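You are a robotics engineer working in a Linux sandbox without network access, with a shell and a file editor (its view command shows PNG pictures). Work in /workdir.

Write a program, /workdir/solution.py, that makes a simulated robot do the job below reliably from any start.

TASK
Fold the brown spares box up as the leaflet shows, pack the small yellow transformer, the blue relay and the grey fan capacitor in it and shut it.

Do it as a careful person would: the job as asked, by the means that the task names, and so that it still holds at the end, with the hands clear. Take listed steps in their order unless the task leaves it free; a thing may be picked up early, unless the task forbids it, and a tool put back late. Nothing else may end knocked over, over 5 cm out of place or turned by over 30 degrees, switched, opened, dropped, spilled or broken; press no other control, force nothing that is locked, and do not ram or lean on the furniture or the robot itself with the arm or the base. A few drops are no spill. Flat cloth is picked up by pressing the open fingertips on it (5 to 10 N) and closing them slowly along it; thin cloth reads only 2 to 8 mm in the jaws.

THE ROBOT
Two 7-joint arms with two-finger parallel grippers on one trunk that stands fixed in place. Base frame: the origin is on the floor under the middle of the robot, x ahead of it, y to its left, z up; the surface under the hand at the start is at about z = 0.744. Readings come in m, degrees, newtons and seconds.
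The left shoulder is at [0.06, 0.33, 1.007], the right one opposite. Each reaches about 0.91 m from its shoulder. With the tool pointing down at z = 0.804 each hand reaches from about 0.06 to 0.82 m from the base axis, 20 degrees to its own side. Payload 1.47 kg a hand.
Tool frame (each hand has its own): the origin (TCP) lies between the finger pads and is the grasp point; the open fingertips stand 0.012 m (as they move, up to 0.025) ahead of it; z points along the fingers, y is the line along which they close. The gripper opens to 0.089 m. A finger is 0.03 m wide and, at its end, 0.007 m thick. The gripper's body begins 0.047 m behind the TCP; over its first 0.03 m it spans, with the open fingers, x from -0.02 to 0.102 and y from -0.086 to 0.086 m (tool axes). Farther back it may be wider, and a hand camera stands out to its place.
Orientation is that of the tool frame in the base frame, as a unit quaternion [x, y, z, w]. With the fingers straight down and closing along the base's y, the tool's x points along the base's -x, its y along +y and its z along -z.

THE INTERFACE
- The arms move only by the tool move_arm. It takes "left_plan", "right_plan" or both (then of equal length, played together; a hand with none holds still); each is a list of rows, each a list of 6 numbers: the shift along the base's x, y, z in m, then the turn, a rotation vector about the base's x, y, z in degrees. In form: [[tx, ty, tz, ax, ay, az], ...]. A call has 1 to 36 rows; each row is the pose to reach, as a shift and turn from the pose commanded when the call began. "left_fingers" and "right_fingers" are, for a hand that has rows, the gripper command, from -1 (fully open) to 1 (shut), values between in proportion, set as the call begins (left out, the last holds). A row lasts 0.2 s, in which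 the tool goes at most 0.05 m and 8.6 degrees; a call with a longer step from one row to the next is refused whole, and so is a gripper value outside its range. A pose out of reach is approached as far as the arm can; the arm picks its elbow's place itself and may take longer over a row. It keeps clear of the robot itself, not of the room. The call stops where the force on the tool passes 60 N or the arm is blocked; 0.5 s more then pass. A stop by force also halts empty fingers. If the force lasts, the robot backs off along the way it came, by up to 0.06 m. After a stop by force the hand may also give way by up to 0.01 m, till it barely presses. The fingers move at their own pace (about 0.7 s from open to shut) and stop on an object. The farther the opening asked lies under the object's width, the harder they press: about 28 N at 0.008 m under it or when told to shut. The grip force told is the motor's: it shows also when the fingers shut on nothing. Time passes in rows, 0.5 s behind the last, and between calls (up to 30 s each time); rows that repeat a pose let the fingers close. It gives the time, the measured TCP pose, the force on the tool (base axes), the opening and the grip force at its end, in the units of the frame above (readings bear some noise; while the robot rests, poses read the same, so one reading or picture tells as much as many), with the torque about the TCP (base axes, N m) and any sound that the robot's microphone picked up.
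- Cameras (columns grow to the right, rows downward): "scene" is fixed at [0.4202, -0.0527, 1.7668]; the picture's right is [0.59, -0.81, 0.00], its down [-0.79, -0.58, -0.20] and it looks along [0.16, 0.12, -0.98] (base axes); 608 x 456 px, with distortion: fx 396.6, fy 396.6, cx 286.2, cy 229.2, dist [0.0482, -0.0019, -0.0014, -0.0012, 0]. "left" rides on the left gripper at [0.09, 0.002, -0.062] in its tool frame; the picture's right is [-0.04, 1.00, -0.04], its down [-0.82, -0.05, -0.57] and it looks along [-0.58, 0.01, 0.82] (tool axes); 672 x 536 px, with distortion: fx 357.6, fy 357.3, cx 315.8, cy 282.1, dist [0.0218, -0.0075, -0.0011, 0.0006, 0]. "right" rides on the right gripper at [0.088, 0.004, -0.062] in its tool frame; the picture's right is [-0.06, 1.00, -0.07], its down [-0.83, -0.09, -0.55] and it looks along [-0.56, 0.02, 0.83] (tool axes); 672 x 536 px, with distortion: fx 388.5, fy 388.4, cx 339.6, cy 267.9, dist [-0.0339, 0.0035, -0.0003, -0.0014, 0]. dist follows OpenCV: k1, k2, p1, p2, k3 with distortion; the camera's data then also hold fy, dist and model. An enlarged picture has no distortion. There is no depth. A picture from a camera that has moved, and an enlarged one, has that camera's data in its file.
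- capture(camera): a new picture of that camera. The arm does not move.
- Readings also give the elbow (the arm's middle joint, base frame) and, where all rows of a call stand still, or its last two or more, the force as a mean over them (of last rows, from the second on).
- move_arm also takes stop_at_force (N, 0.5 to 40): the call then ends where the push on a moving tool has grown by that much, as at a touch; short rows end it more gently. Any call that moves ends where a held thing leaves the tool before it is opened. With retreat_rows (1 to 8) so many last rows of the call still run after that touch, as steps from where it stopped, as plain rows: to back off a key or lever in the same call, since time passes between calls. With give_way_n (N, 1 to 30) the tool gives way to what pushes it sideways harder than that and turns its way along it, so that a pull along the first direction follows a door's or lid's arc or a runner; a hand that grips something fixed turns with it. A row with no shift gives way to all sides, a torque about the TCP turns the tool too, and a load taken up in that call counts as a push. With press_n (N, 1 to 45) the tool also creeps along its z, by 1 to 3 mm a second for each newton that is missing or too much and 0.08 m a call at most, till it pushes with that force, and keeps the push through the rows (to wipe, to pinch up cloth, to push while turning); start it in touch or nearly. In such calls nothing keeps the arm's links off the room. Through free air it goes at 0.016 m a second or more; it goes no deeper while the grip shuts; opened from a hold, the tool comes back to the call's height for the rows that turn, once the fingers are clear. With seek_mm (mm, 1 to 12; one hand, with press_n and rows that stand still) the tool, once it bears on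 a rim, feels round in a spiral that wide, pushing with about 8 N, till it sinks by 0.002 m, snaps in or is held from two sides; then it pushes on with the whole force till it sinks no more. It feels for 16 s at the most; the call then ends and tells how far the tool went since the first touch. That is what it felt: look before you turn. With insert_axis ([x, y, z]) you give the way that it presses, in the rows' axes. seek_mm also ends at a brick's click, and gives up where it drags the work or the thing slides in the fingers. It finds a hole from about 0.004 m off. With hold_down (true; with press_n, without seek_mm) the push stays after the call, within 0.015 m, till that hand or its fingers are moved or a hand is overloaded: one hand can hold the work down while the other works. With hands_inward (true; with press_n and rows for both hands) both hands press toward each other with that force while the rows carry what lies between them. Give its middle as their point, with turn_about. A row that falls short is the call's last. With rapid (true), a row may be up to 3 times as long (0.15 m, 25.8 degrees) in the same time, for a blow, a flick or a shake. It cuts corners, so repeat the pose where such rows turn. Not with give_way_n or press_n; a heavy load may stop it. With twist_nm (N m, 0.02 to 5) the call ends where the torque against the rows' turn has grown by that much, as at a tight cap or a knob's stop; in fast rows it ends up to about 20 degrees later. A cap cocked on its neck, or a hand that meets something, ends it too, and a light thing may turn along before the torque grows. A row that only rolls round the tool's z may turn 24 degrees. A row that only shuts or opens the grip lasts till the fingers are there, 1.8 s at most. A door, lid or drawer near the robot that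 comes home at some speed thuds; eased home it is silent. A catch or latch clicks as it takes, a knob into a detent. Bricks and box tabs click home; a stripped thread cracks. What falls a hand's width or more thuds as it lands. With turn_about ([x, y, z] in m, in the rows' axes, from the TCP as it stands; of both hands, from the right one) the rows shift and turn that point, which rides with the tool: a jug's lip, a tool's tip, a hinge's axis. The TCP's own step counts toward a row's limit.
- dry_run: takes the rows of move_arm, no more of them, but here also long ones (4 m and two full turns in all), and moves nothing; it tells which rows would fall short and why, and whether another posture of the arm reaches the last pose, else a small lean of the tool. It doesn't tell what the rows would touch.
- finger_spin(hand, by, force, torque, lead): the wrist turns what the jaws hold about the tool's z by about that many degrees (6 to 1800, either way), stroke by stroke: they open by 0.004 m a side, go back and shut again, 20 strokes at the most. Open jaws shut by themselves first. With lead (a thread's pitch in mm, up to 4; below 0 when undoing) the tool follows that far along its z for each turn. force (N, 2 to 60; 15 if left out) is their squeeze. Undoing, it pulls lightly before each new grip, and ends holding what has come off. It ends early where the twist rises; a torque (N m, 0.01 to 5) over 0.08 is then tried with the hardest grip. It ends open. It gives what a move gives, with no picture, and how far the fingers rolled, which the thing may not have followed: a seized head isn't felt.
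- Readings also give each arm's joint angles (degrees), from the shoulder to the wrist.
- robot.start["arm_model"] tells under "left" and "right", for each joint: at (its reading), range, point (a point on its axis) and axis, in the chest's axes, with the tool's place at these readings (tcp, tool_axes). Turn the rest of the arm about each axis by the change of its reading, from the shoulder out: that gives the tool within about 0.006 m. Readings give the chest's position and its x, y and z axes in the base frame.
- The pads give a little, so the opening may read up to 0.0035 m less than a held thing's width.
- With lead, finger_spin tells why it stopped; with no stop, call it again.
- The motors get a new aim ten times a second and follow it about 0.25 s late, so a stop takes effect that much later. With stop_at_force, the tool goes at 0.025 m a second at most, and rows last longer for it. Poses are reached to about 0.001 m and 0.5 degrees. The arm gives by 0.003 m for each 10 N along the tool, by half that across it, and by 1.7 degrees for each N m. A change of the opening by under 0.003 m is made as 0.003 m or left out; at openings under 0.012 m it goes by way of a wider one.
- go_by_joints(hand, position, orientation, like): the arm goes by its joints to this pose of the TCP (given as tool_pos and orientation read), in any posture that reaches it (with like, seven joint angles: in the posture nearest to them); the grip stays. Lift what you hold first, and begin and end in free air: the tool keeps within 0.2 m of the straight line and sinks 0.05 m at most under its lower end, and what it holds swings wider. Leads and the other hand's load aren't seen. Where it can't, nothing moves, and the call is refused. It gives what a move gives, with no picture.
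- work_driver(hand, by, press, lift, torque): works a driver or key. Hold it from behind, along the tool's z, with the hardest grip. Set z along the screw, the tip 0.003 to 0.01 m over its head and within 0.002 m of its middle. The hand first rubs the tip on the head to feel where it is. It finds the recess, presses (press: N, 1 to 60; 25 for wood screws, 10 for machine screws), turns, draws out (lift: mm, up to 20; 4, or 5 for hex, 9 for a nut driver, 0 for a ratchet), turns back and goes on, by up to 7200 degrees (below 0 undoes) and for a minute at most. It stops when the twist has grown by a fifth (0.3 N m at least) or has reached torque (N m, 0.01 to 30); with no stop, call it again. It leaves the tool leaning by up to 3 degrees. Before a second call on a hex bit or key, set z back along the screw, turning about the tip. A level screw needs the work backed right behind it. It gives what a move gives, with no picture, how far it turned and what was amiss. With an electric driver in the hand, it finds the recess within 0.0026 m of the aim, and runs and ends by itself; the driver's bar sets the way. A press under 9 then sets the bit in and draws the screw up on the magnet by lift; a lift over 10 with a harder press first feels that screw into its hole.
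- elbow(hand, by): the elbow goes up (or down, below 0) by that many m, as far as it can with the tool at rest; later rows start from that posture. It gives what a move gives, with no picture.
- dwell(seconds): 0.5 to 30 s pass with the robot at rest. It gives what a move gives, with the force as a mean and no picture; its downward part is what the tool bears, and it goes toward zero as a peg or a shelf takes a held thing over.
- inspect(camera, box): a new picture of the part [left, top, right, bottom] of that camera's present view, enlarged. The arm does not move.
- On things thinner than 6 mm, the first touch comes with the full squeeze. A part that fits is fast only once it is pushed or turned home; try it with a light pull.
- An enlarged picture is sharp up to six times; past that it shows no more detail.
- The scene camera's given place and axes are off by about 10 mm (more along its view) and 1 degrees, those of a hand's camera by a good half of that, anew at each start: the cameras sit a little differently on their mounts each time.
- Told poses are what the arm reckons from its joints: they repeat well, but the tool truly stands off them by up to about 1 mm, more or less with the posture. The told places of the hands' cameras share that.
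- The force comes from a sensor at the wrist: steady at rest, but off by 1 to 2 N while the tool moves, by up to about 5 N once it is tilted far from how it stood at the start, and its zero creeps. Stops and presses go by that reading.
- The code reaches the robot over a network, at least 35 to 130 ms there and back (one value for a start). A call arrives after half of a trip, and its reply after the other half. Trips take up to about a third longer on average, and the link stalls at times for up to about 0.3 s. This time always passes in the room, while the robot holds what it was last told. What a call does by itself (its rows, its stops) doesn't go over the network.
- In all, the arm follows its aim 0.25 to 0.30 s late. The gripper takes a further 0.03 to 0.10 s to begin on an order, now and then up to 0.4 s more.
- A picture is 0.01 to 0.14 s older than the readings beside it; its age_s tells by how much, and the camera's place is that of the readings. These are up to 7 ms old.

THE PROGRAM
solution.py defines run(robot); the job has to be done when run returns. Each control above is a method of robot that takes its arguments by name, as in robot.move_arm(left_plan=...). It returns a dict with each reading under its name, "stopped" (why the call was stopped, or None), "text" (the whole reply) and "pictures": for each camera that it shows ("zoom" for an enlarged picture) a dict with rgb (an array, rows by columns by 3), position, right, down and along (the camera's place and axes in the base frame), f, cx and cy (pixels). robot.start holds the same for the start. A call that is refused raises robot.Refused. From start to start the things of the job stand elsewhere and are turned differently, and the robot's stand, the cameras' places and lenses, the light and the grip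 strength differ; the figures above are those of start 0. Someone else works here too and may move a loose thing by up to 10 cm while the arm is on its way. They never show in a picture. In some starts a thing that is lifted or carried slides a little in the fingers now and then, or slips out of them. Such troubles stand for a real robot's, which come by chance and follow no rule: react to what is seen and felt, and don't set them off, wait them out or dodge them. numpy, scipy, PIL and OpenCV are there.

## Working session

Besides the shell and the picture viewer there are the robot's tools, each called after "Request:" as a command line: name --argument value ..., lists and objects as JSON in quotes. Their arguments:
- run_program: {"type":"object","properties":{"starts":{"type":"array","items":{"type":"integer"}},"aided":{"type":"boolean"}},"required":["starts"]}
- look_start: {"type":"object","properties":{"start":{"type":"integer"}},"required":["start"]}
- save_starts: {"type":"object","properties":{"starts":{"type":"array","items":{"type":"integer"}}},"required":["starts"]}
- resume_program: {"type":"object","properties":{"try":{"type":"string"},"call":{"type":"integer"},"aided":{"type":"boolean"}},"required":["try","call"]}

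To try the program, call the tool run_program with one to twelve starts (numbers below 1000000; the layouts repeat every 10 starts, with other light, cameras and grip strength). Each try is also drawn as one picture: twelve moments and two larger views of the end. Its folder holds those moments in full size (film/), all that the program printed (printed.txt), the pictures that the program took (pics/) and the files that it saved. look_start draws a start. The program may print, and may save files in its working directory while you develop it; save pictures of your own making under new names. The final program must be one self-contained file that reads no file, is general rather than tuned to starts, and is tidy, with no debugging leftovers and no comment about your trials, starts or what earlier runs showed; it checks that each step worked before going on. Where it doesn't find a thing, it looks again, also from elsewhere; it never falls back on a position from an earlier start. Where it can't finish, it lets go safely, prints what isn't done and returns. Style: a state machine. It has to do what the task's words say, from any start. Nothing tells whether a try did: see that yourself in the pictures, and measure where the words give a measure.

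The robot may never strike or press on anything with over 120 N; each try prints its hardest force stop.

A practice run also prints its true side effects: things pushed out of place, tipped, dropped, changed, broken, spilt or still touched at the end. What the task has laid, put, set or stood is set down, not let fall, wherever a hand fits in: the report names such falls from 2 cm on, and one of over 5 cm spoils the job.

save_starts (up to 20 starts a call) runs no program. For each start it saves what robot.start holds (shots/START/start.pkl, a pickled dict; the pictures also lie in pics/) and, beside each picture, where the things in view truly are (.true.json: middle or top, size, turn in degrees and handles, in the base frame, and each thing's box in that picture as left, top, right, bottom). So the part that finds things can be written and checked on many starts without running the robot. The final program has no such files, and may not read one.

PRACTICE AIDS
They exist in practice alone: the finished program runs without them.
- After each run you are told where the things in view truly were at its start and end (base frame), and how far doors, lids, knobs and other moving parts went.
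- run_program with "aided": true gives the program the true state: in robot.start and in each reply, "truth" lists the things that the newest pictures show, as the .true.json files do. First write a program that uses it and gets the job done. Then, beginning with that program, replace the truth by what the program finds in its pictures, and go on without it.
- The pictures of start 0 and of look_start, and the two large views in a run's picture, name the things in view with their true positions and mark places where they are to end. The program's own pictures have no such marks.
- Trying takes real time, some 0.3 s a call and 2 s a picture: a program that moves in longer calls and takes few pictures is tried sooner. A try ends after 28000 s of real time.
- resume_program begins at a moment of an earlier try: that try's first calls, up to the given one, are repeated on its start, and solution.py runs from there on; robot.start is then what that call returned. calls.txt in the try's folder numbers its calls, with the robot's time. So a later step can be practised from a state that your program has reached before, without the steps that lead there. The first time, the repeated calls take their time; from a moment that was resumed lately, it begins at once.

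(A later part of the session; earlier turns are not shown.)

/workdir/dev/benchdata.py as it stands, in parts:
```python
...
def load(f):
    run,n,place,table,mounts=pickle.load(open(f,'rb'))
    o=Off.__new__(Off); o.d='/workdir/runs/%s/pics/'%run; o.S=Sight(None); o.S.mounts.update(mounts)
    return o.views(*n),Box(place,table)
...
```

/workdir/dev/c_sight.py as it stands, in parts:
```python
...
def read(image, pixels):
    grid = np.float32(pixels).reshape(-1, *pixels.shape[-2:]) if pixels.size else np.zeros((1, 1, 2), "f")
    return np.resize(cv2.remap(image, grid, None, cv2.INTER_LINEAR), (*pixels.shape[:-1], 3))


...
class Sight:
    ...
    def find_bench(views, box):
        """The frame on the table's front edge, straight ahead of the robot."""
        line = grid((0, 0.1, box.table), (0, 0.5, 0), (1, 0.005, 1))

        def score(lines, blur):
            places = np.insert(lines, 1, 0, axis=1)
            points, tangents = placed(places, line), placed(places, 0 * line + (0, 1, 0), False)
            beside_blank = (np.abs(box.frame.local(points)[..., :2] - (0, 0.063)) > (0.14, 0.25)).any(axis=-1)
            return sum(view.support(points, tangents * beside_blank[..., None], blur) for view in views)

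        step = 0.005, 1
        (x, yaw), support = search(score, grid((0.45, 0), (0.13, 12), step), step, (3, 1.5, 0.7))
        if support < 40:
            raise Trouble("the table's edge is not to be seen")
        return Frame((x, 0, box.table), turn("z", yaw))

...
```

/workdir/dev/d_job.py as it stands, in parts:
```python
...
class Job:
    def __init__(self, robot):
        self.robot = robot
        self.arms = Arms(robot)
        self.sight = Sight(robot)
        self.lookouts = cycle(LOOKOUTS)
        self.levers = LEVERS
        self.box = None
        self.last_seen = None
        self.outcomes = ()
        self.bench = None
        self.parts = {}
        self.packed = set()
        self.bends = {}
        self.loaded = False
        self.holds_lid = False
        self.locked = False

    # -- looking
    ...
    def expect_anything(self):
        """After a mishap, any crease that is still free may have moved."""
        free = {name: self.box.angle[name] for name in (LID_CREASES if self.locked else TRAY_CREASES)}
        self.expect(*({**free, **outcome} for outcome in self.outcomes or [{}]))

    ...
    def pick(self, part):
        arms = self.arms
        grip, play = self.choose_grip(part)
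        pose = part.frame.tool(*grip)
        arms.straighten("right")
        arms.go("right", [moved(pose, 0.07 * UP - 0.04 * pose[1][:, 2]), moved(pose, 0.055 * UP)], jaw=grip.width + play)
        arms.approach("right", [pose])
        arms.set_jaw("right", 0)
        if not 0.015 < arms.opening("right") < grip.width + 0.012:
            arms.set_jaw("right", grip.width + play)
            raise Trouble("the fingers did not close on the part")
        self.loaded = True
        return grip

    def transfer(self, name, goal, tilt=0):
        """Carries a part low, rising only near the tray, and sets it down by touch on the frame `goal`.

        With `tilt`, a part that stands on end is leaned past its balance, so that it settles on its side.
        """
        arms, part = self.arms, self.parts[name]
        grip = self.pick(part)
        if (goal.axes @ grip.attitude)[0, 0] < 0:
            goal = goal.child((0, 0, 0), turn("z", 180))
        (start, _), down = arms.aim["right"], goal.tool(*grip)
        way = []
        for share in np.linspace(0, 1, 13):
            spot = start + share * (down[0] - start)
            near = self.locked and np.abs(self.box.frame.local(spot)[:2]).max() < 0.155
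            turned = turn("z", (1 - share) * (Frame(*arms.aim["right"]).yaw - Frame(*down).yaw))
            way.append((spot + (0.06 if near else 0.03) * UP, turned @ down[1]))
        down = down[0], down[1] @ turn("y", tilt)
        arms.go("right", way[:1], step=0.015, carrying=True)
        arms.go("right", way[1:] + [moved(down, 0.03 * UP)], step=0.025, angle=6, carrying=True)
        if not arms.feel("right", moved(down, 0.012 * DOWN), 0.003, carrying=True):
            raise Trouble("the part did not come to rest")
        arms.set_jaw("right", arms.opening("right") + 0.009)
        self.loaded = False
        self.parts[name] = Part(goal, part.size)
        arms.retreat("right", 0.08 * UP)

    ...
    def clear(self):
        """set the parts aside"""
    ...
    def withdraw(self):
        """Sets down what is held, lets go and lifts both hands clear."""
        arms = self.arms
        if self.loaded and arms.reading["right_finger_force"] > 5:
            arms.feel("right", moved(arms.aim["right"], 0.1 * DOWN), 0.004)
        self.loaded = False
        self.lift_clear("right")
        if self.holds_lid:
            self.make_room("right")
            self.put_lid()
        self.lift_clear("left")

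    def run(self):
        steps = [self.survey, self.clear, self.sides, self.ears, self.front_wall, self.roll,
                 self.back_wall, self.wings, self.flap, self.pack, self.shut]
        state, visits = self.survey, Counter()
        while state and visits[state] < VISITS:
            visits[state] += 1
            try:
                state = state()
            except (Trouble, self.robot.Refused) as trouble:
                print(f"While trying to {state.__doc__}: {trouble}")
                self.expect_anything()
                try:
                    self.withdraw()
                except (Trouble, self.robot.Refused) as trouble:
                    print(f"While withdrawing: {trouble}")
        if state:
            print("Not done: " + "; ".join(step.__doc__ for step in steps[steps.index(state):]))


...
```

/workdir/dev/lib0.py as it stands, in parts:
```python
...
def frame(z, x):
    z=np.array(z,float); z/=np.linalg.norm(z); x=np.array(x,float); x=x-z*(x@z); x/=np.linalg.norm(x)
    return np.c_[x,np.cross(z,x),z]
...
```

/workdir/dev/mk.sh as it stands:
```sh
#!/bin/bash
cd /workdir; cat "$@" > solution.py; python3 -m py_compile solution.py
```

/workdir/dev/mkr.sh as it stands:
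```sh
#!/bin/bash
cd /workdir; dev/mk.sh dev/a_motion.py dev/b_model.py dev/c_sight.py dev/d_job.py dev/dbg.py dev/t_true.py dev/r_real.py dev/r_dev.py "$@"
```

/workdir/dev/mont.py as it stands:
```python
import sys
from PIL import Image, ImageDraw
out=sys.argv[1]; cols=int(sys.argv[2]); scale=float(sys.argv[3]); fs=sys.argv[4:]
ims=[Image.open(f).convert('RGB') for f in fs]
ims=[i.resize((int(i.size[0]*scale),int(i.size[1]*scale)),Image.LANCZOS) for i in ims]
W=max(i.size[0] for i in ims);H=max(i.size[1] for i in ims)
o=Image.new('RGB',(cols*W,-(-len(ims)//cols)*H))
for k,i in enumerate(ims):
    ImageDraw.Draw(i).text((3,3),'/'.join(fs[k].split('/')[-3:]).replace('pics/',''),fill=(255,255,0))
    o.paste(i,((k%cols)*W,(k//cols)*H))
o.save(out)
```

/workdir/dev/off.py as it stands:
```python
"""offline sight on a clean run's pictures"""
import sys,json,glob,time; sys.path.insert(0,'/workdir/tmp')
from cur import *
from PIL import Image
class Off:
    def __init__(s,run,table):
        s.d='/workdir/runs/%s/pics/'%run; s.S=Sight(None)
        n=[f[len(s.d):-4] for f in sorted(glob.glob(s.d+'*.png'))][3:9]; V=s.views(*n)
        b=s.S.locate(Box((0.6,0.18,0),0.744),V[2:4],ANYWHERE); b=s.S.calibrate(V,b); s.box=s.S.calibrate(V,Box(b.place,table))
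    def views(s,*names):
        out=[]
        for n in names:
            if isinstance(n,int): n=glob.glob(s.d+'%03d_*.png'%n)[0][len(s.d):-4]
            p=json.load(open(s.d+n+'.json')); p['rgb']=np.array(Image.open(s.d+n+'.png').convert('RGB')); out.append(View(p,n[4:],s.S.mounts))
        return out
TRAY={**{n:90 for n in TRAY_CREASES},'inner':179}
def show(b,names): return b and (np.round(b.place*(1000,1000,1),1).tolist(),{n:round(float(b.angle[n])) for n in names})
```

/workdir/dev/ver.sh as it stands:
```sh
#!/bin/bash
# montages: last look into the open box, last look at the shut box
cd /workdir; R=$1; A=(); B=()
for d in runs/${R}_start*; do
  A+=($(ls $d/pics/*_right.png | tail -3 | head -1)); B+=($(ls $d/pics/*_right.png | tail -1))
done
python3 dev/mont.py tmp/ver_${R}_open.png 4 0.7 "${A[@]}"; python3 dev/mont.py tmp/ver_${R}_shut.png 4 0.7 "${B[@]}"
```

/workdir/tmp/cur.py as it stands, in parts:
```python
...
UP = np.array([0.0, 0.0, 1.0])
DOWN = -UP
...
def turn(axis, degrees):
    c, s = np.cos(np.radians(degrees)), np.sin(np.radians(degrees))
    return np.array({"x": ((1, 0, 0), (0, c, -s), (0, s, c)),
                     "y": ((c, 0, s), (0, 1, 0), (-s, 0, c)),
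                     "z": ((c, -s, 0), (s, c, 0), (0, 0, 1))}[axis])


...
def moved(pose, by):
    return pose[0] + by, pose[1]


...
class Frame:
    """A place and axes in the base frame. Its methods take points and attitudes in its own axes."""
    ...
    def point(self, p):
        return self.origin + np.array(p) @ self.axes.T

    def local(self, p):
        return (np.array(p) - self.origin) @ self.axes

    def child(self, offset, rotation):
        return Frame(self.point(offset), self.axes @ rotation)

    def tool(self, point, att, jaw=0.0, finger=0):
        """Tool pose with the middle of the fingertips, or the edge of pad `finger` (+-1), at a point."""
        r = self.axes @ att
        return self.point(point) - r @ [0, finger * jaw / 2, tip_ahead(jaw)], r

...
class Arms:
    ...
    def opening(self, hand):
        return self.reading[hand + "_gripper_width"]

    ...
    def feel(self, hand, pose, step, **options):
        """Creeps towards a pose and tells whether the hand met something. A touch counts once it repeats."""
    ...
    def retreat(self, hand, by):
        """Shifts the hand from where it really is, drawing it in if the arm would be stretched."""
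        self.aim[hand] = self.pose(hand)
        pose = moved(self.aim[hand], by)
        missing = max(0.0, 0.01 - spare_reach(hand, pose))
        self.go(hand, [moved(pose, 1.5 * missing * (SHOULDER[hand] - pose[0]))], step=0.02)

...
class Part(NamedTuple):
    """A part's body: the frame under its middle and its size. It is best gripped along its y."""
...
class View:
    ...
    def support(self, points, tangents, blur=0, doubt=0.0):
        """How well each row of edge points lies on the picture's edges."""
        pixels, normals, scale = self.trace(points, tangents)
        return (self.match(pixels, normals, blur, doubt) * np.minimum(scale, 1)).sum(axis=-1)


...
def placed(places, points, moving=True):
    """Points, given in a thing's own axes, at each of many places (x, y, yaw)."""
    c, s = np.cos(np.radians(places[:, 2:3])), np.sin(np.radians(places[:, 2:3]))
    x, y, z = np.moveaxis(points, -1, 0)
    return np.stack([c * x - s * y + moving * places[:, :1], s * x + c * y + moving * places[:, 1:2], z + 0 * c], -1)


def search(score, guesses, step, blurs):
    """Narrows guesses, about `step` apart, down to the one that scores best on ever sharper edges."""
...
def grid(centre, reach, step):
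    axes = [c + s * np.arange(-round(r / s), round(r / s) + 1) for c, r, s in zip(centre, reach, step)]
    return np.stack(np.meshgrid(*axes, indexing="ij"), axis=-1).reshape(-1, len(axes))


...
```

View /workdir/tmp/b2.png

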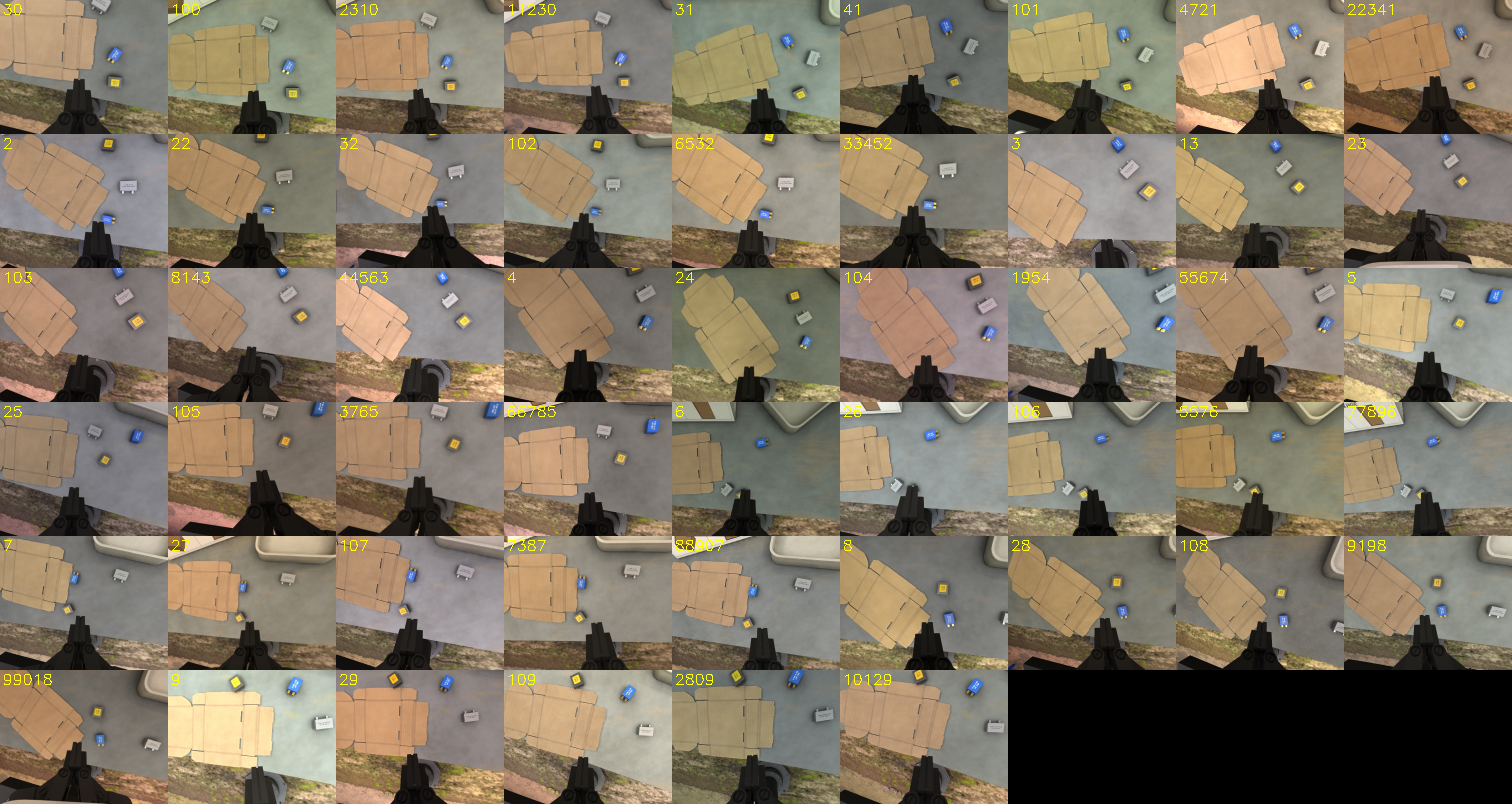

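```bash
cd /workdir && cat > tmp/b3.py <<'E'
import sys; sys.path.insert(0,'/workdir/dev')
from benchdata import *
F=sorted(glob.glob('tmp/bench/*.pkl'),key=lambda f:(int(f[10:-4])%10,int(f[10:-4])))
def one(f):
    V,box=load(f); views=V[-4:]
    line = grid((0, 0.1, box.table), (0, 0.5, 0), (1, 0.005, 1))
    def mk(behind):
        def score(lines, blur):
            places = np.insert(lines, 1, 0, axis=1)
            points, tangents = placed(places, line), placed(places, 0 * line + (0, 1, 0), False)
            tangents = tangents*(np.abs(box.frame.local(points)[..., :2] - (0, 0.063)) > (0.14, 0.25)).any(axis=-1)[...,None]
            return sum(view.support(points, tangents, blur)-sum(view.support(points+(b,0,0), tangents, blur) for b in behind) for view in views)
        return score
    out='%6s'%f[10:-4]; step=0.005,1; G=grid((0.45, 0), (0.13, 12), step); ref=None
    for behind in ((0.012,),()):
        sc=mk(behind); best,s=search(sc,G,step,(3,1.5,0.7))
        if ref is None: ref=best
        far=np.min([np.abs(G[:,0]-ref[0]-y*np.radians(G[:,1]-ref[1])) for y in np.arange(-.3,.55,.05)],axis=0)>0.02
        out+=' | x %.0f yaw %5.1f s %3.0f coarse %3.0f/%3.0f rival %3.0f'%(best[0]*1000,best[1],s,sc(G[~far],3).max(),sc(G[far],3).max(),search(sc,G[far],step,(3,1.5,.7))[1])
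    return out
cv2.setNumThreads(1)
for l in Pool(2).map(one,F,1): print(l)
E
time OMP_NUM_THREADS=1 python3 tmp/b3.py
```

```text
    30 | x 451 yaw  -1.6 s 232 coarse 228/ 26 rival  19 | x 451 yaw  -1.6 s 236 coarse 236/ 79 rival  40
   100 | x 450 yaw  -1.8 s 197 coarse 213/ 27 rival  15 | x 449 yaw  -1.9 s 200 coarse 222/ 61 rival  29
  2310 | x 451 yaw  -1.6 s 265 coarse 235/ 28 rival  22 | x 451 yaw  -1.6 s 268 coarse 244/ 90 rival  44
 11230 | x 451 yaw  -1.5 s 225 coarse 206/ 23 rival  20 | x 451 yaw  -1.5 s 230 coarse 224/ 83 rival  43
    31 | x 452 yaw  -6.2 s 108 coarse 110/ 21 rival  16 | x 452 yaw  -6.2 s 113 coarse 117/ 73 rival  36
    41 | x 453 yaw  -6.5 s 129 coarse 110/ 22 rival  18 | x 453 yaw  -6.4 s 133 coarse 128/ 90 rival  41
   101 | x 451 yaw  -6.3 s 123 coarse 124/ 24 rival  18 | x 451 yaw  -6.3 s 124 coarse 134/ 74 rival  36
  4721 | x 453 yaw  -6.3 s 129 coarse 114/ 22 rival  20 | x 453 yaw  -6.3 s 131 coarse 123/ 75 rival  38
 22341 | x 452 yaw  -6.4 s 141 coarse 121/ 21 rival  18 | x 451 yaw  -6.4 s 145 coarse 132/ 82 rival  39
     2 | x 443 yaw   6.2 s 188 coarse 182/ 31 rival  24 | x 443 yaw   6.3 s 191 coarse 190/ 79 rival  36
    22 | x 442 yaw   6.0 s 196 coarse 205/ 26 rival  24 | x 442 yaw   6.0 s 201 coarse 217/ 95 rival  43
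    32 | x 442 yaw   6.1 s 189 coarse 191/ 30 rival  24 | x 442 yaw   6.2 s 195 coarse 204/ 88 rival  40
   102 | x 442 yaw   6.2 s 231 coarse 233/ 33 rival  27 | x 442 yaw   6.2 s 233 coarse 246/110 rival  50
  6532 | x 442 yaw   6.5 s 208 coarse 177/ 29 rival  24 | x 442 yaw   6.5 s 213 coarse 190/ 97 rival  46
 33452 | x 444 yaw   6.3 s 192 coarse 172/ 28 rival  20 | x 444 yaw   6.3 s 192 coarse 180/ 90 rival  42
     3 | x 493 yaw   2.5 s 179 coarse 166/ 21 rival  16 | x 493 yaw   2.4 s 182 coarse 170/ 68 rival  37
    13 | x 495 yaw   2.9 s 195 coarse 213/ 32 rival  30 | x 495 yaw   2.8 s 200 coarse 222/ 94 rival  47
    23 | x 493 yaw   2.8 s 220 coarse 206/ 33 rival  25 | x 493 yaw   2.8 s 221 coarse 212/ 91 rival  43
   103 | x 492 yaw   2.3 s 197 coarse 219/ 21 rival  26 | x 492 yaw   2.3 s 200 coarse 223/ 89 rival  42
  8143 | x 491 yaw   2.3 s 210 coarse 213/ 29 rival  22 | x 491 yaw   2.3 s 210 coarse 218/ 92 rival  45
 44563 | x 494 yaw   2.6 s 208 coarse 213/ 38 rival  25 | x 494 yaw   2.6 s 213 coarse 219/ 94 rival  47
     4 | x 463 yaw   0.3 s 175 coarse 187/ 23 rival  20 | x 463 yaw   0.2 s 173 coarse 191/102 rival  47
    24 | x 464 yaw   0.5 s 180 coarse 174/ 26 rival  19 | x 464 yaw   0.6 s 182 coarse 180/ 80 rival  37
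   104 | x 462 yaw   0.4 s 175 coarse 166/ 34 rival  25 | x 463 yaw   0.4 s 177 coarse 169/ 69 rival  35
  1954 | x 463 yaw   0.5 s 173 coarse 173/ 32 rival  22 | x 463 yaw   0.5 s 166 coarse 178/ 85 rival  38
 55674 | x 463 yaw   0.2 s 148 coarse 148/ 24 rival  22 | x 463 yaw   0.2 s 152 coarse 152/ 78 rival  39
     5 | x 459 yaw  -6.5 s 138 coarse 129/ 27 rival  18 | x 459 yaw  -6.5 s 168 coarse 180/ 79 rival  38
    25 | x 459 yaw  -6.5 s 185 coarse 149/ 21 rival  23 | x 459 yaw  -6.5 s 217 coarse 203/ 91 rival  50
   105 | x 458 yaw  -6.3 s 149 coarse 117/ 20 rival  18 | x 458 yaw  -6.3 s 179 coarse 173/100 rival  48
  3765 | x 457 yaw  -6.6 s 151 coarse 133/ 26 rival  20 | x 457 yaw  -6.6 s 176 coarse 180/ 75 rival  41
 66785 | x 458 yaw  -6.5 s 144 coarse 124/ 38 rival  22 | x 458 yaw  -6.5 s 169 coarse 167/ 81 rival  40
     6 | x 421 yaw   6.8 s 180 coarse 186/ 21 rival  22 | x 421 yaw   6.8 s 187 coarse 203/ 65 rival  35
    26 | x 422 yaw   7.2 s 206 coarse 202/ 30 rival  27 | x 422 yaw   7.1 s 209 coarse 215/ 97 rival  46
   106 | x 422 yaw   7.0 s 155 coarse 151/ 18 rival  18 | x 422 yaw   6.9 s 162 coarse 165/ 73 rival  35
  5576 | x 420 yaw   6.8 s 176 coarse 187/ 21 rival  17 | x 420 yaw   6.8 s 183 coarse 200/ 68 rival  34
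 77896 | x 420 yaw   6.9 s 192 coarse 217/ 25 rival  23 | x 420 yaw   7.0 s 199 coarse 233/ 97 rival  47
     7 | x 433 yaw   3.7 s 212 coarse 181/ 30 rival  25 | x 433 yaw   3.7 s 215 coarse 188/ 98 rival  46
    27 | x 434 yaw   3.7 s 225 coarse 231/ 30 rival  26 | x 434 yaw   3.7 s 223 coarse 240/102 rival  45
   107 | x 433 yaw   3.8 s 209 coarse 194/ 27 rival  20 | x 433 yaw   3.8 s 210 coarse 201/100 rival  46
  7387 | x 433 yaw   3.8 s 203 coarse 194/ 30 rival  23 | x 433 yaw   3.8 s 205 coarse 199/ 96 rival  43
 88907 | x 433 yaw   3.7 s 225 coarse 200/ 22 rival  17 | x 433 yaw   3.7 s 228 coarse 207/ 80 rival  40
     8 | x 418 yaw   0.6 s 132 coarse 137/ 21 rival  16 | x 418 yaw   0.6 s 132 coarse 140/ 63 rival  30
    28 | x 417 yaw   0.9 s 181 coarse 140/ 19 rival  15 | x 418 yaw   0.9 s 182 coarse 148/ 89 rival  40
   108 | x 419 yaw   0.8 s 140 coarse 158/ 24 rival  16 | x 419 yaw   0.8 s 142 coarse 164/ 69 rival  31
  9198 | x 419 yaw   1.0 s 172 coarse 173/ 25 rival  22 | x 419 yaw   0.9 s 173 coarse 178/104 rival  51
 99018 | x 419 yaw   1.1 s 170 coarse 180/ 25 rival  21 | x 419 yaw   1.1 s 169 coarse 183/ 90 rival  45
     9 | x 488 yaw  -6.6 s  81 coarse  75/ 20 rival  16 | x 488 yaw  -6.6 s  83 coarse 109/ 79 rival  37
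    29 | x 489 yaw  -6.8 s 105 coarse 100/ 32 rival  24 | x 489 yaw  -6.8 s 105 coarse 121/112 rival  54
   109 | x 488 yaw  -7.0 s 104 coarse  87/ 24 rival  27 | x 488 yaw  -7.0 s 103 coarse 109/101 rival  48
  2809 | x 487 yaw  -7.1 s  81 coarse  87/ 21 rival  21 | x 487 yaw  -7.0 s  83 coarse 107/ 98 rival  47
 10129 | x 488 yaw  -6.8 s  84 coarse  80/ 32 rival  29 | x 406 yaw -11.5 s  53 coarse 114/104 rival  52
real	0m58.420s
user	1m49.191s
sys	0m4.397s
```

```bash
cd /workdir && cp dev/d_job.py tmp/d_job_078.py && cp dev/c_sight.py tmp/c_sight_078.py && python3 - <<'E'
def edit(p,pairs):
    s=open(p).read()
    for a,b in pairs:
        assert s.count(a)==1,(s.count(a),a)
        s=s.replace(a,b)
    open(p,'w').write(s)
edit('dev/c_sight.py',[('''        def score(lines, blur):
            places = np.insert''','''        def support(lines, blur):
            places = np.insert'''),
('''        step = 0.005, 1
        (x, yaw), support = search(score, grid((0.45, 0), (0.13, 12), step), step, (3, 1.5, 0.7))
        if support < 40:
''','''        def score(lines, blur):
            """Streaks on the floor have more streaks beside them; behind the edge, the table is plain."""
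            return support(lines, blur) - support(lines + (0.012, 0), blur)

        step = 0.005, 1
        (x, yaw), quality = search(score, grid((0.45, 0), (0.13, 12), step), step, (3, 1.5, 0.7))
        if quality < 48:
''')])
edit('dev/d_job.py',[('''        self.loaded = False
        self.holds_lid = False
        self.locked''','''        self.taken_at = None
        self.holds_lid = False
        self.locked'''),
('''        self.loaded = True
        return grip
''','''        self.taken_at = pose
        return grip
'''),
('''    def transfer(self, name, goal, tilt=0):
        """Carries a part low, rising only near the tray, and sets it down by touch on the frame `goal`.

        With `tilt`, a part that stands on end is leaned past its balance, so that it settles on its side.
        """
        arms, part = self.arms, self.parts[name]
        grip = self.pick(part)
        if (goal.axes @ grip.attitude)[0, 0] < 0:
            goal = goal.child((0, 0, 0), turn("z", 180))
        (start, _), down = arms.aim["right"], goal.tool(*grip)
        way = []
''','''    def set_down(self, down, tilt=0):
        """Carries the held part low, rising only near the tray, and sets it down by touch at the pose `down`.

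        With `tilt`, a part that stands on end is leaned past its balance, so that it settles on its side.
        """
        arms = self.arms
        start = np.r_[arms.aim["right"][0][:2], self.taken_at[0][2]]
        way = []
'''),
('''        self.loaded = False
        self.parts[name] = Part(goal, part.size)
        arms.retreat("right", 0.08 * UP)
''','''        self.taken_at = None
        arms.retreat("right", 0.08 * UP)

    def transfer(self, name, goal, tilt=0):
        """Moves a part onto the frame `goal`, turned whichever way round suits the wrist."""
        part = self.parts[name]
        grip = self.pick(part)
        if (goal.axes @ grip.attitude)[0, 0] < 0:
            goal = goal.child((0, 0, 0), turn("z", 180))
        self.set_down(goal.tool(*grip), tilt)
        self.parts[name] = Part(goal, part.size)
'''),
('''        """Sets down what is held, lets go and lifts both hands clear."""
        arms = self.arms
        if self.loaded and arms.reading["right_finger_force"] > 5:
            arms.feel("right", moved(arms.aim["right"], 0.1 * DOWN), 0.004)
        self.loaded = False
''','''        """Puts back what is held, lets go and lifts both hands clear."""
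        if self.taken_at and self.arms.reading["right_finger_force"] > 5 and self.arms.opening("right") > 0.015:
            self.set_down(self.taken_at)
        self.taken_at = None
''')])
E
grep -n "loaded" dev/*.py | grep -v "^dev/fold" | head; grep -h -B3 -A6 "left the tool; the commanded" runs/077_start3/log.txt | head -24 | cut -c1-200; grep -l "PRINT.*left the tool" runs/0[5-7]*/log.txt | while read f; do grep -B1 -A1 "PRINT.*left the tool" $f | grep -v PRINT | grep -o "^[0-9]* move[LR]*\|Gr[0-9./N]*" | tr '\n' ' '; echo $f; done
```

```text
29 moveR t55
30 moveR t57 Gr38.1/28N
31 moveR t58 Fr(-0.5,-0.3,-2.5) Gr38.1/28N
32 moveR t63 Gr3.3/4N STOP row 23 (right hand): the held thing left the tool; the commanded pose
PRINT While trying to set the parts aside: stopped in row 23 (right hand): the held thing left the tool; the commanded pose is now the measured one
33 moveR t64
34 moveR t66
35 moveR t67
== clear at call 35
36 moveL t68
37 moveR t70
--
293 moveR t606 WT84 Fl(-4.5,1.4,14.3) Fr(-1.4,-2.4,2.2)
294 moveR t607 WT96 Fl(-4.4,1.4,14.4) Fr(0.4,0.4,2.2)
295 moveR t609 WT98 IW16 Fl(-4.2,1.3,14.2) Fr(-1.4,0.9,4.5) Gr42.5/2N
296 moveR t610 IW26 Fl(-4.1,1.3,14.2) Fr(-0.2,2.3,4.4) STOP row 4 (right hand): the held thing left the tool; the commanded pose 
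297 moveR t612 IW33 Fl(-4.1,1.2,14.1) Fr(0.1,3.0,4.2) Gr35.2/2N
298 moveR t613 IW54 Fl(-3.8,0.9,14.0) Fr(0.4,1.6,4.7)
299 moveR t615 FW89 WT95 IW65 Fl(-3.8,1.0,13.9) Fr(-0.9,0.0,4.9) Gr23.1/28N
300 moveR t618 WT71 IW104 box(561,81,736)y2t0 Fl(-4.2,2.2,14.5) Fr(-0.3,1.0,5.4) Gr12.8/28N
301 moveR t620 WT70 Fl(-4.3,2.2,14.6)
302 moveR t621 FW90 WT71 IW109 Fl(-4.0,2.1,14.4) Gr9.2/28N
48 moveR 49 moveR 83 moveR 84 moveR runs/053_start1/log.txt
438 moveR 439 moveR runs/055_start7/log.txt
44 moveR 45 moveR 75 moveR 76 moveR runs/056_start10/log.txt
66 moveR 67 moveR 463 moveR 464 moveR runs/056_start11/log.txt
417 moveR 418 moveR runs/056_start14/log.txt
442 moveR 443 moveR runs/056_start16/log.txt
51 moveR 52 moveR 415 moveR 416 moveR runs/058_start22/log.txt
388 moveR Gr1.6/3N 389 moveR runs/059_start7/log.txt
51 moveR Gr15.5/3N 52 moveR 88 moveR 89 moveR runs/064_start24/log.txt
86 moveR 87 moveR runs/064_start27/log.txt
33 moveR 34 moveR 487 moveR 488 moveR runs/064_start31/log.txt
377 moveR 378 moveR runs/064_start32/log.txt
76 moveR 77 moveR runs/068_start104/log.txt
51 moveR 52 moveR runs/069_start108/log.txt
52 moveR 53 moveR runs/069_start109/log.txt
32 moveR Gr3.3/4N 33 moveR runs/077_start3/log.txt
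```

```bash
cd /workdir && python3 - <<'E'
p='dev/d_job.py'; s=open(p).read()
def rep(a,b):
    global s
    assert s.count(a)==1,(s.count(a),a)
    s=s.replace(a,b)
rep('''                self.expect_anything()
                try:
                    self.withdraw()
                except (Trouble, self.robot.Refused) as trouble:
                    print(f"While withdrawing: {trouble}")
''','''                self.recover()
''')
rep('''    def run(self):
''','''    def recover(self):
        self.expect_anything()
        for _ in range(3):
            try:
                self.withdraw()
                return
            except (Trouble, self.robot.Refused) as trouble:
                print(f"While withdrawing: {trouble}")

    def run(self):
''')
open(p,'w').write(s)
E
grep -n "def expect_anything" -A5 dev/d_job.py
cat > tmp/inj.py <<'E'

MAXTROUBLE=6; UNTIL='sides'
_n=[0]; _tr=Job.transfer
def _tr2(self,name,goal,tilt=0):
    _n[0]+=1
    if _n[0] in (1,4): goal=Frame(self.bench.point((-0.06,-0.4,0)),goal.axes)
    _tr(self,name,goal,tilt)
Job.transfer=_tr2
E
dev/mkr.sh tmp/inj.py
```

```text
79:    def expect_anything(self):
80-        """After a mishap, any crease that is still free may have moved."""
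81-        free = {name: self.box.angle[name] for name in (LID_CREASES if self.locked else TRAY_CREASES)}
82-        self.expect(*({**free, **outcome} for outcome in self.outcomes or [{}]))
83-
84-    def sighting(self, place, aside=0.16, height=0.24):
```

Request:
run_program --starts '[10129]' --aided true

```text
start 10129: the program ran to its end; ended at 251 s after 137 calls; force stops 0; side effects: none; picture: runs/079_start10129/film.png
truly, at the start (base frame, m): brown spares box middle [0.629, 0.14, 0.744], turned -2.0 degrees; small yellow transformer middle [0.785, 0.085, 0.753], turned 30.0 degrees; brown spares box inside top [0.629, 0.141, 0.745], turned -2.0 degrees; blue relay middle [0.76, -0.1, 0.753], turned 154.0 degrees; grey fan capacitor middle [0.653, -0.187, 0.752], turned -82.0 degrees; brown spares box left back ear middle [0.522, 0.244, 0.744], turned to 0.0 degrees (shut 90.0, open 0.0); brown spares box back wall middle [0.632, 0.24, 0.744], turned to -0.0 degrees (shut 90.0, open 0.0); brown spares box left lid wing middle [0.536, 0.343, 0.744], turned to 0.0 degrees (shut 90.0, open 0.0); brown spares box lid middle [0.636, 0.336, 0.744], turned to 0.0 degrees (shut 90.0, open 0.0); brown spares box left side middle [0.518, 0.144, 0.744], turned to -0.0 degrees (shut 90.0, open 0.0); brown spares box right back ear middle [0.743, 0.236, 0.744], turned to 0.0 degrees (shut 90.0, open 0.0); brown spares box lid flap middle [0.639, 0.427, 0.744], turned to 0.0 degrees (shut 90.0, open 0.0); brown spares box right lid wing middle [0.736, 0.335, 0.744], turned to 0.0 degrees (shut 90.0, open 0.0); brown spares box right side middle [0.739, 0.136, 0.744], turned to 0.0 degrees (shut 90.0, open 0.0); brown spares box left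 front ear middle [0.514, 0.041, 0.744], turned to -0.0 degrees (shut 90.0, open 0.0); brown spares box front wall middle [0.625, 0.039, 0.744], turned to -0.0 degrees (shut 90.0, open 0.0)
truly, at the end (base frame, m): brown spares box middle [0.629, 0.14, 0.744], turned -2.0 degrees; small yellow transformer middle [0.541, -0.299, 0.753], turned -8.0 degrees; brown spares box inside top [0.629, 0.141, 0.745], turned -2.0 degrees; blue relay middle [0.528, -0.373, 0.753], turned 173.0 degrees; grey fan capacitor middle [0.527, -0.448, 0.752], turned -97.0 degrees; brown spares box lid flap middle [0.64, 0.427, 0.744], turned to 0.0 degrees (shut 90.0, open 0.0); brown spares box left lid wing middle [0.536, 0.342, 0.744], turned to 0.0 degrees (shut 90.0, open 0.0); brown spares box lid middle [0.636, 0.336, 0.744], turned to 0.0 degrees (shut 90.0, open 0.0); brown spares box right lid wing middle [0.737, 0.335, 0.744], turned to 0.0 degrees (shut 90.0, open 0.0); brown spares box left back ear middle [0.522, 0.244, 0.744], turned to 0.0 degrees (shut 90.0, open 0.0); brown spares box back wall middle [0.633, 0.24, 0.744], turned to -0.0 degrees (shut 90.0, open 0.0); brown spares box inner wall middle [0.623, -0.015, 0.744], turned to -0.0 degrees (shut 90.0, open 0.0); brown spares box right back ear middle [0.743, 0.236, 0.744], turned to 0.0 degrees (shut 90.0, open 0.0); brown spares box wall top middle [0.624, 0.012, 0.744], turned to -0.0 degrees (shut 90.0, open 0.0); brown spares box left front ear middle [0.515, 0.041, 0.744], turned to 0.0 degrees (shut 90.0, open 0.0); brown spares box front wall middle [0.625, 0.039, 0.744], turned to 0.0 degrees (shut 90.0, open 0.0)
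truly, parts that move: brown spares box left back ear turns from 90 (shut) to 0 (open) degrees: 0 at the start, 0 to 0 on the way, 0 at the end; brown spares box back wall turns from 90 (shut) to 0 (open) degrees: -0 at the start, -0 to -0 on the way, -0 at the end; brown spares box left lid wing turns from 90 (shut) to 0 (open) degrees: 0 at the start, 0 to 0 on the way, 0 at the end; brown spares box lid turns from 90 (shut) to 0 (open) degrees: 0 at the start, 0 to 0 on the way, 0 at the end; brown spares box left side turns from 90 (shut) to 0 (open) degrees: -0 at the start, -0 to -0 on the way, 0 at the end; brown spares box right back ear turns from 90 (shut) to 0 (open) degrees: 0 at the start, 0 to 0 on the way, 0 at the end; brown spares box lid flap turns from 90 (shut) to 0 (open) degrees: 0 at the start, 0 to 0 on the way, 0 at the end; brown spares box right lid wing turns from 90 (shut) to 0 (open) degrees: 0 at the start, 0 to 0 on the way, 0 at the end
```

```bash
cd /workdir && grep -B2 -A7 "PRINT" runs/079_start10129/log.txt | cut -c1-130 | head -50; grep -i "bench" runs/079_start10129/log.txt | head -3; dev/ver.sh 078
```

```text
44 moveR t80 Gr46.0/24N
45 moveR t83 Gr46.0/24N
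PRINT While trying to set the parts aside: the part did not come to rest
46 moveR t84 Gr46.0/24N
47 moveR t90 Gr46.0/24N
48 moveR t93 Gr46.0/24N STOP row 11 (right hand): the force on the tool changed by as much as was 
49 moveR t94 Gr46.0/24N STOP row 3 (right hand): the force on the tool changed by as much as was a
50 moveR t95
51 moveR t97
52 moveR t98
--
104 moveR t192 Fr(-0.1,0.5,-1.7) Gr38.0/24N
105 moveR t195 Fr(-0.5,0.3,-1.4) Gr38.0/24N
PRINT While trying to set the parts aside: the part did not come to rest
106 moveR t196 Fr(0.1,0.3,-1.8) Gr38.0/24N
107 moveR t204 Gr38.0/24N
108 moveR t205 Fr(-0.2,0.5,-1.7) Gr38.0/24N
109 moveR t208 Gr38.0/24N STOP row 12 (right hand): the force on the tool changed by as much as was 
110 moveR t209 Gr38.0/24N STOP row 3 (right hand): the force on the tool changed by as much as was a
111 moveR t210
112 moveR t212
SEE bench [0.4873 0.     0.742 ] -6.9 (0.48, -6.2) 
```

View /workdir/tmp/ver_078_open.png

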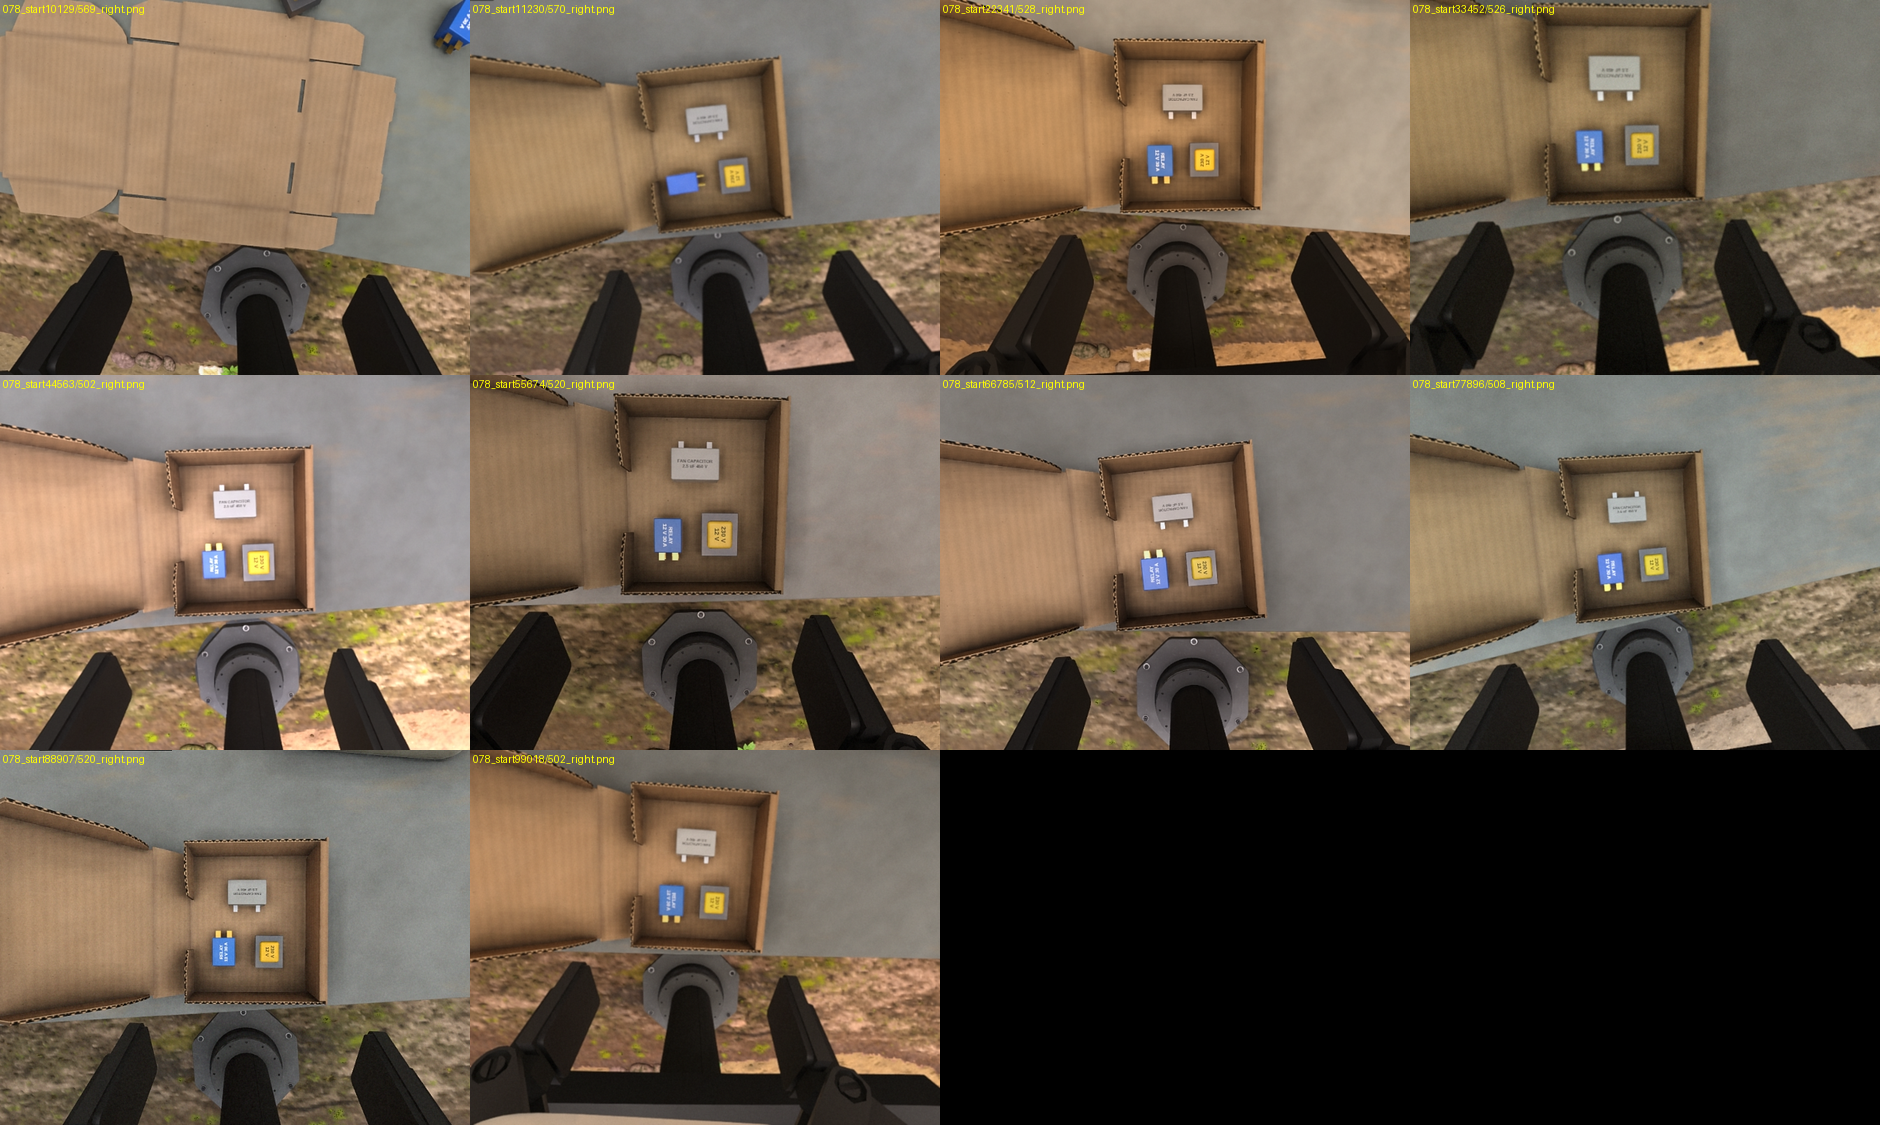

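```bash
cd /workdir && dev/mk.sh dev/a_motion.py dev/b_model.py dev/c_sight.py dev/d_job.py && cp solution.py tmp/final_v4.py
```

```text
(no output)
```

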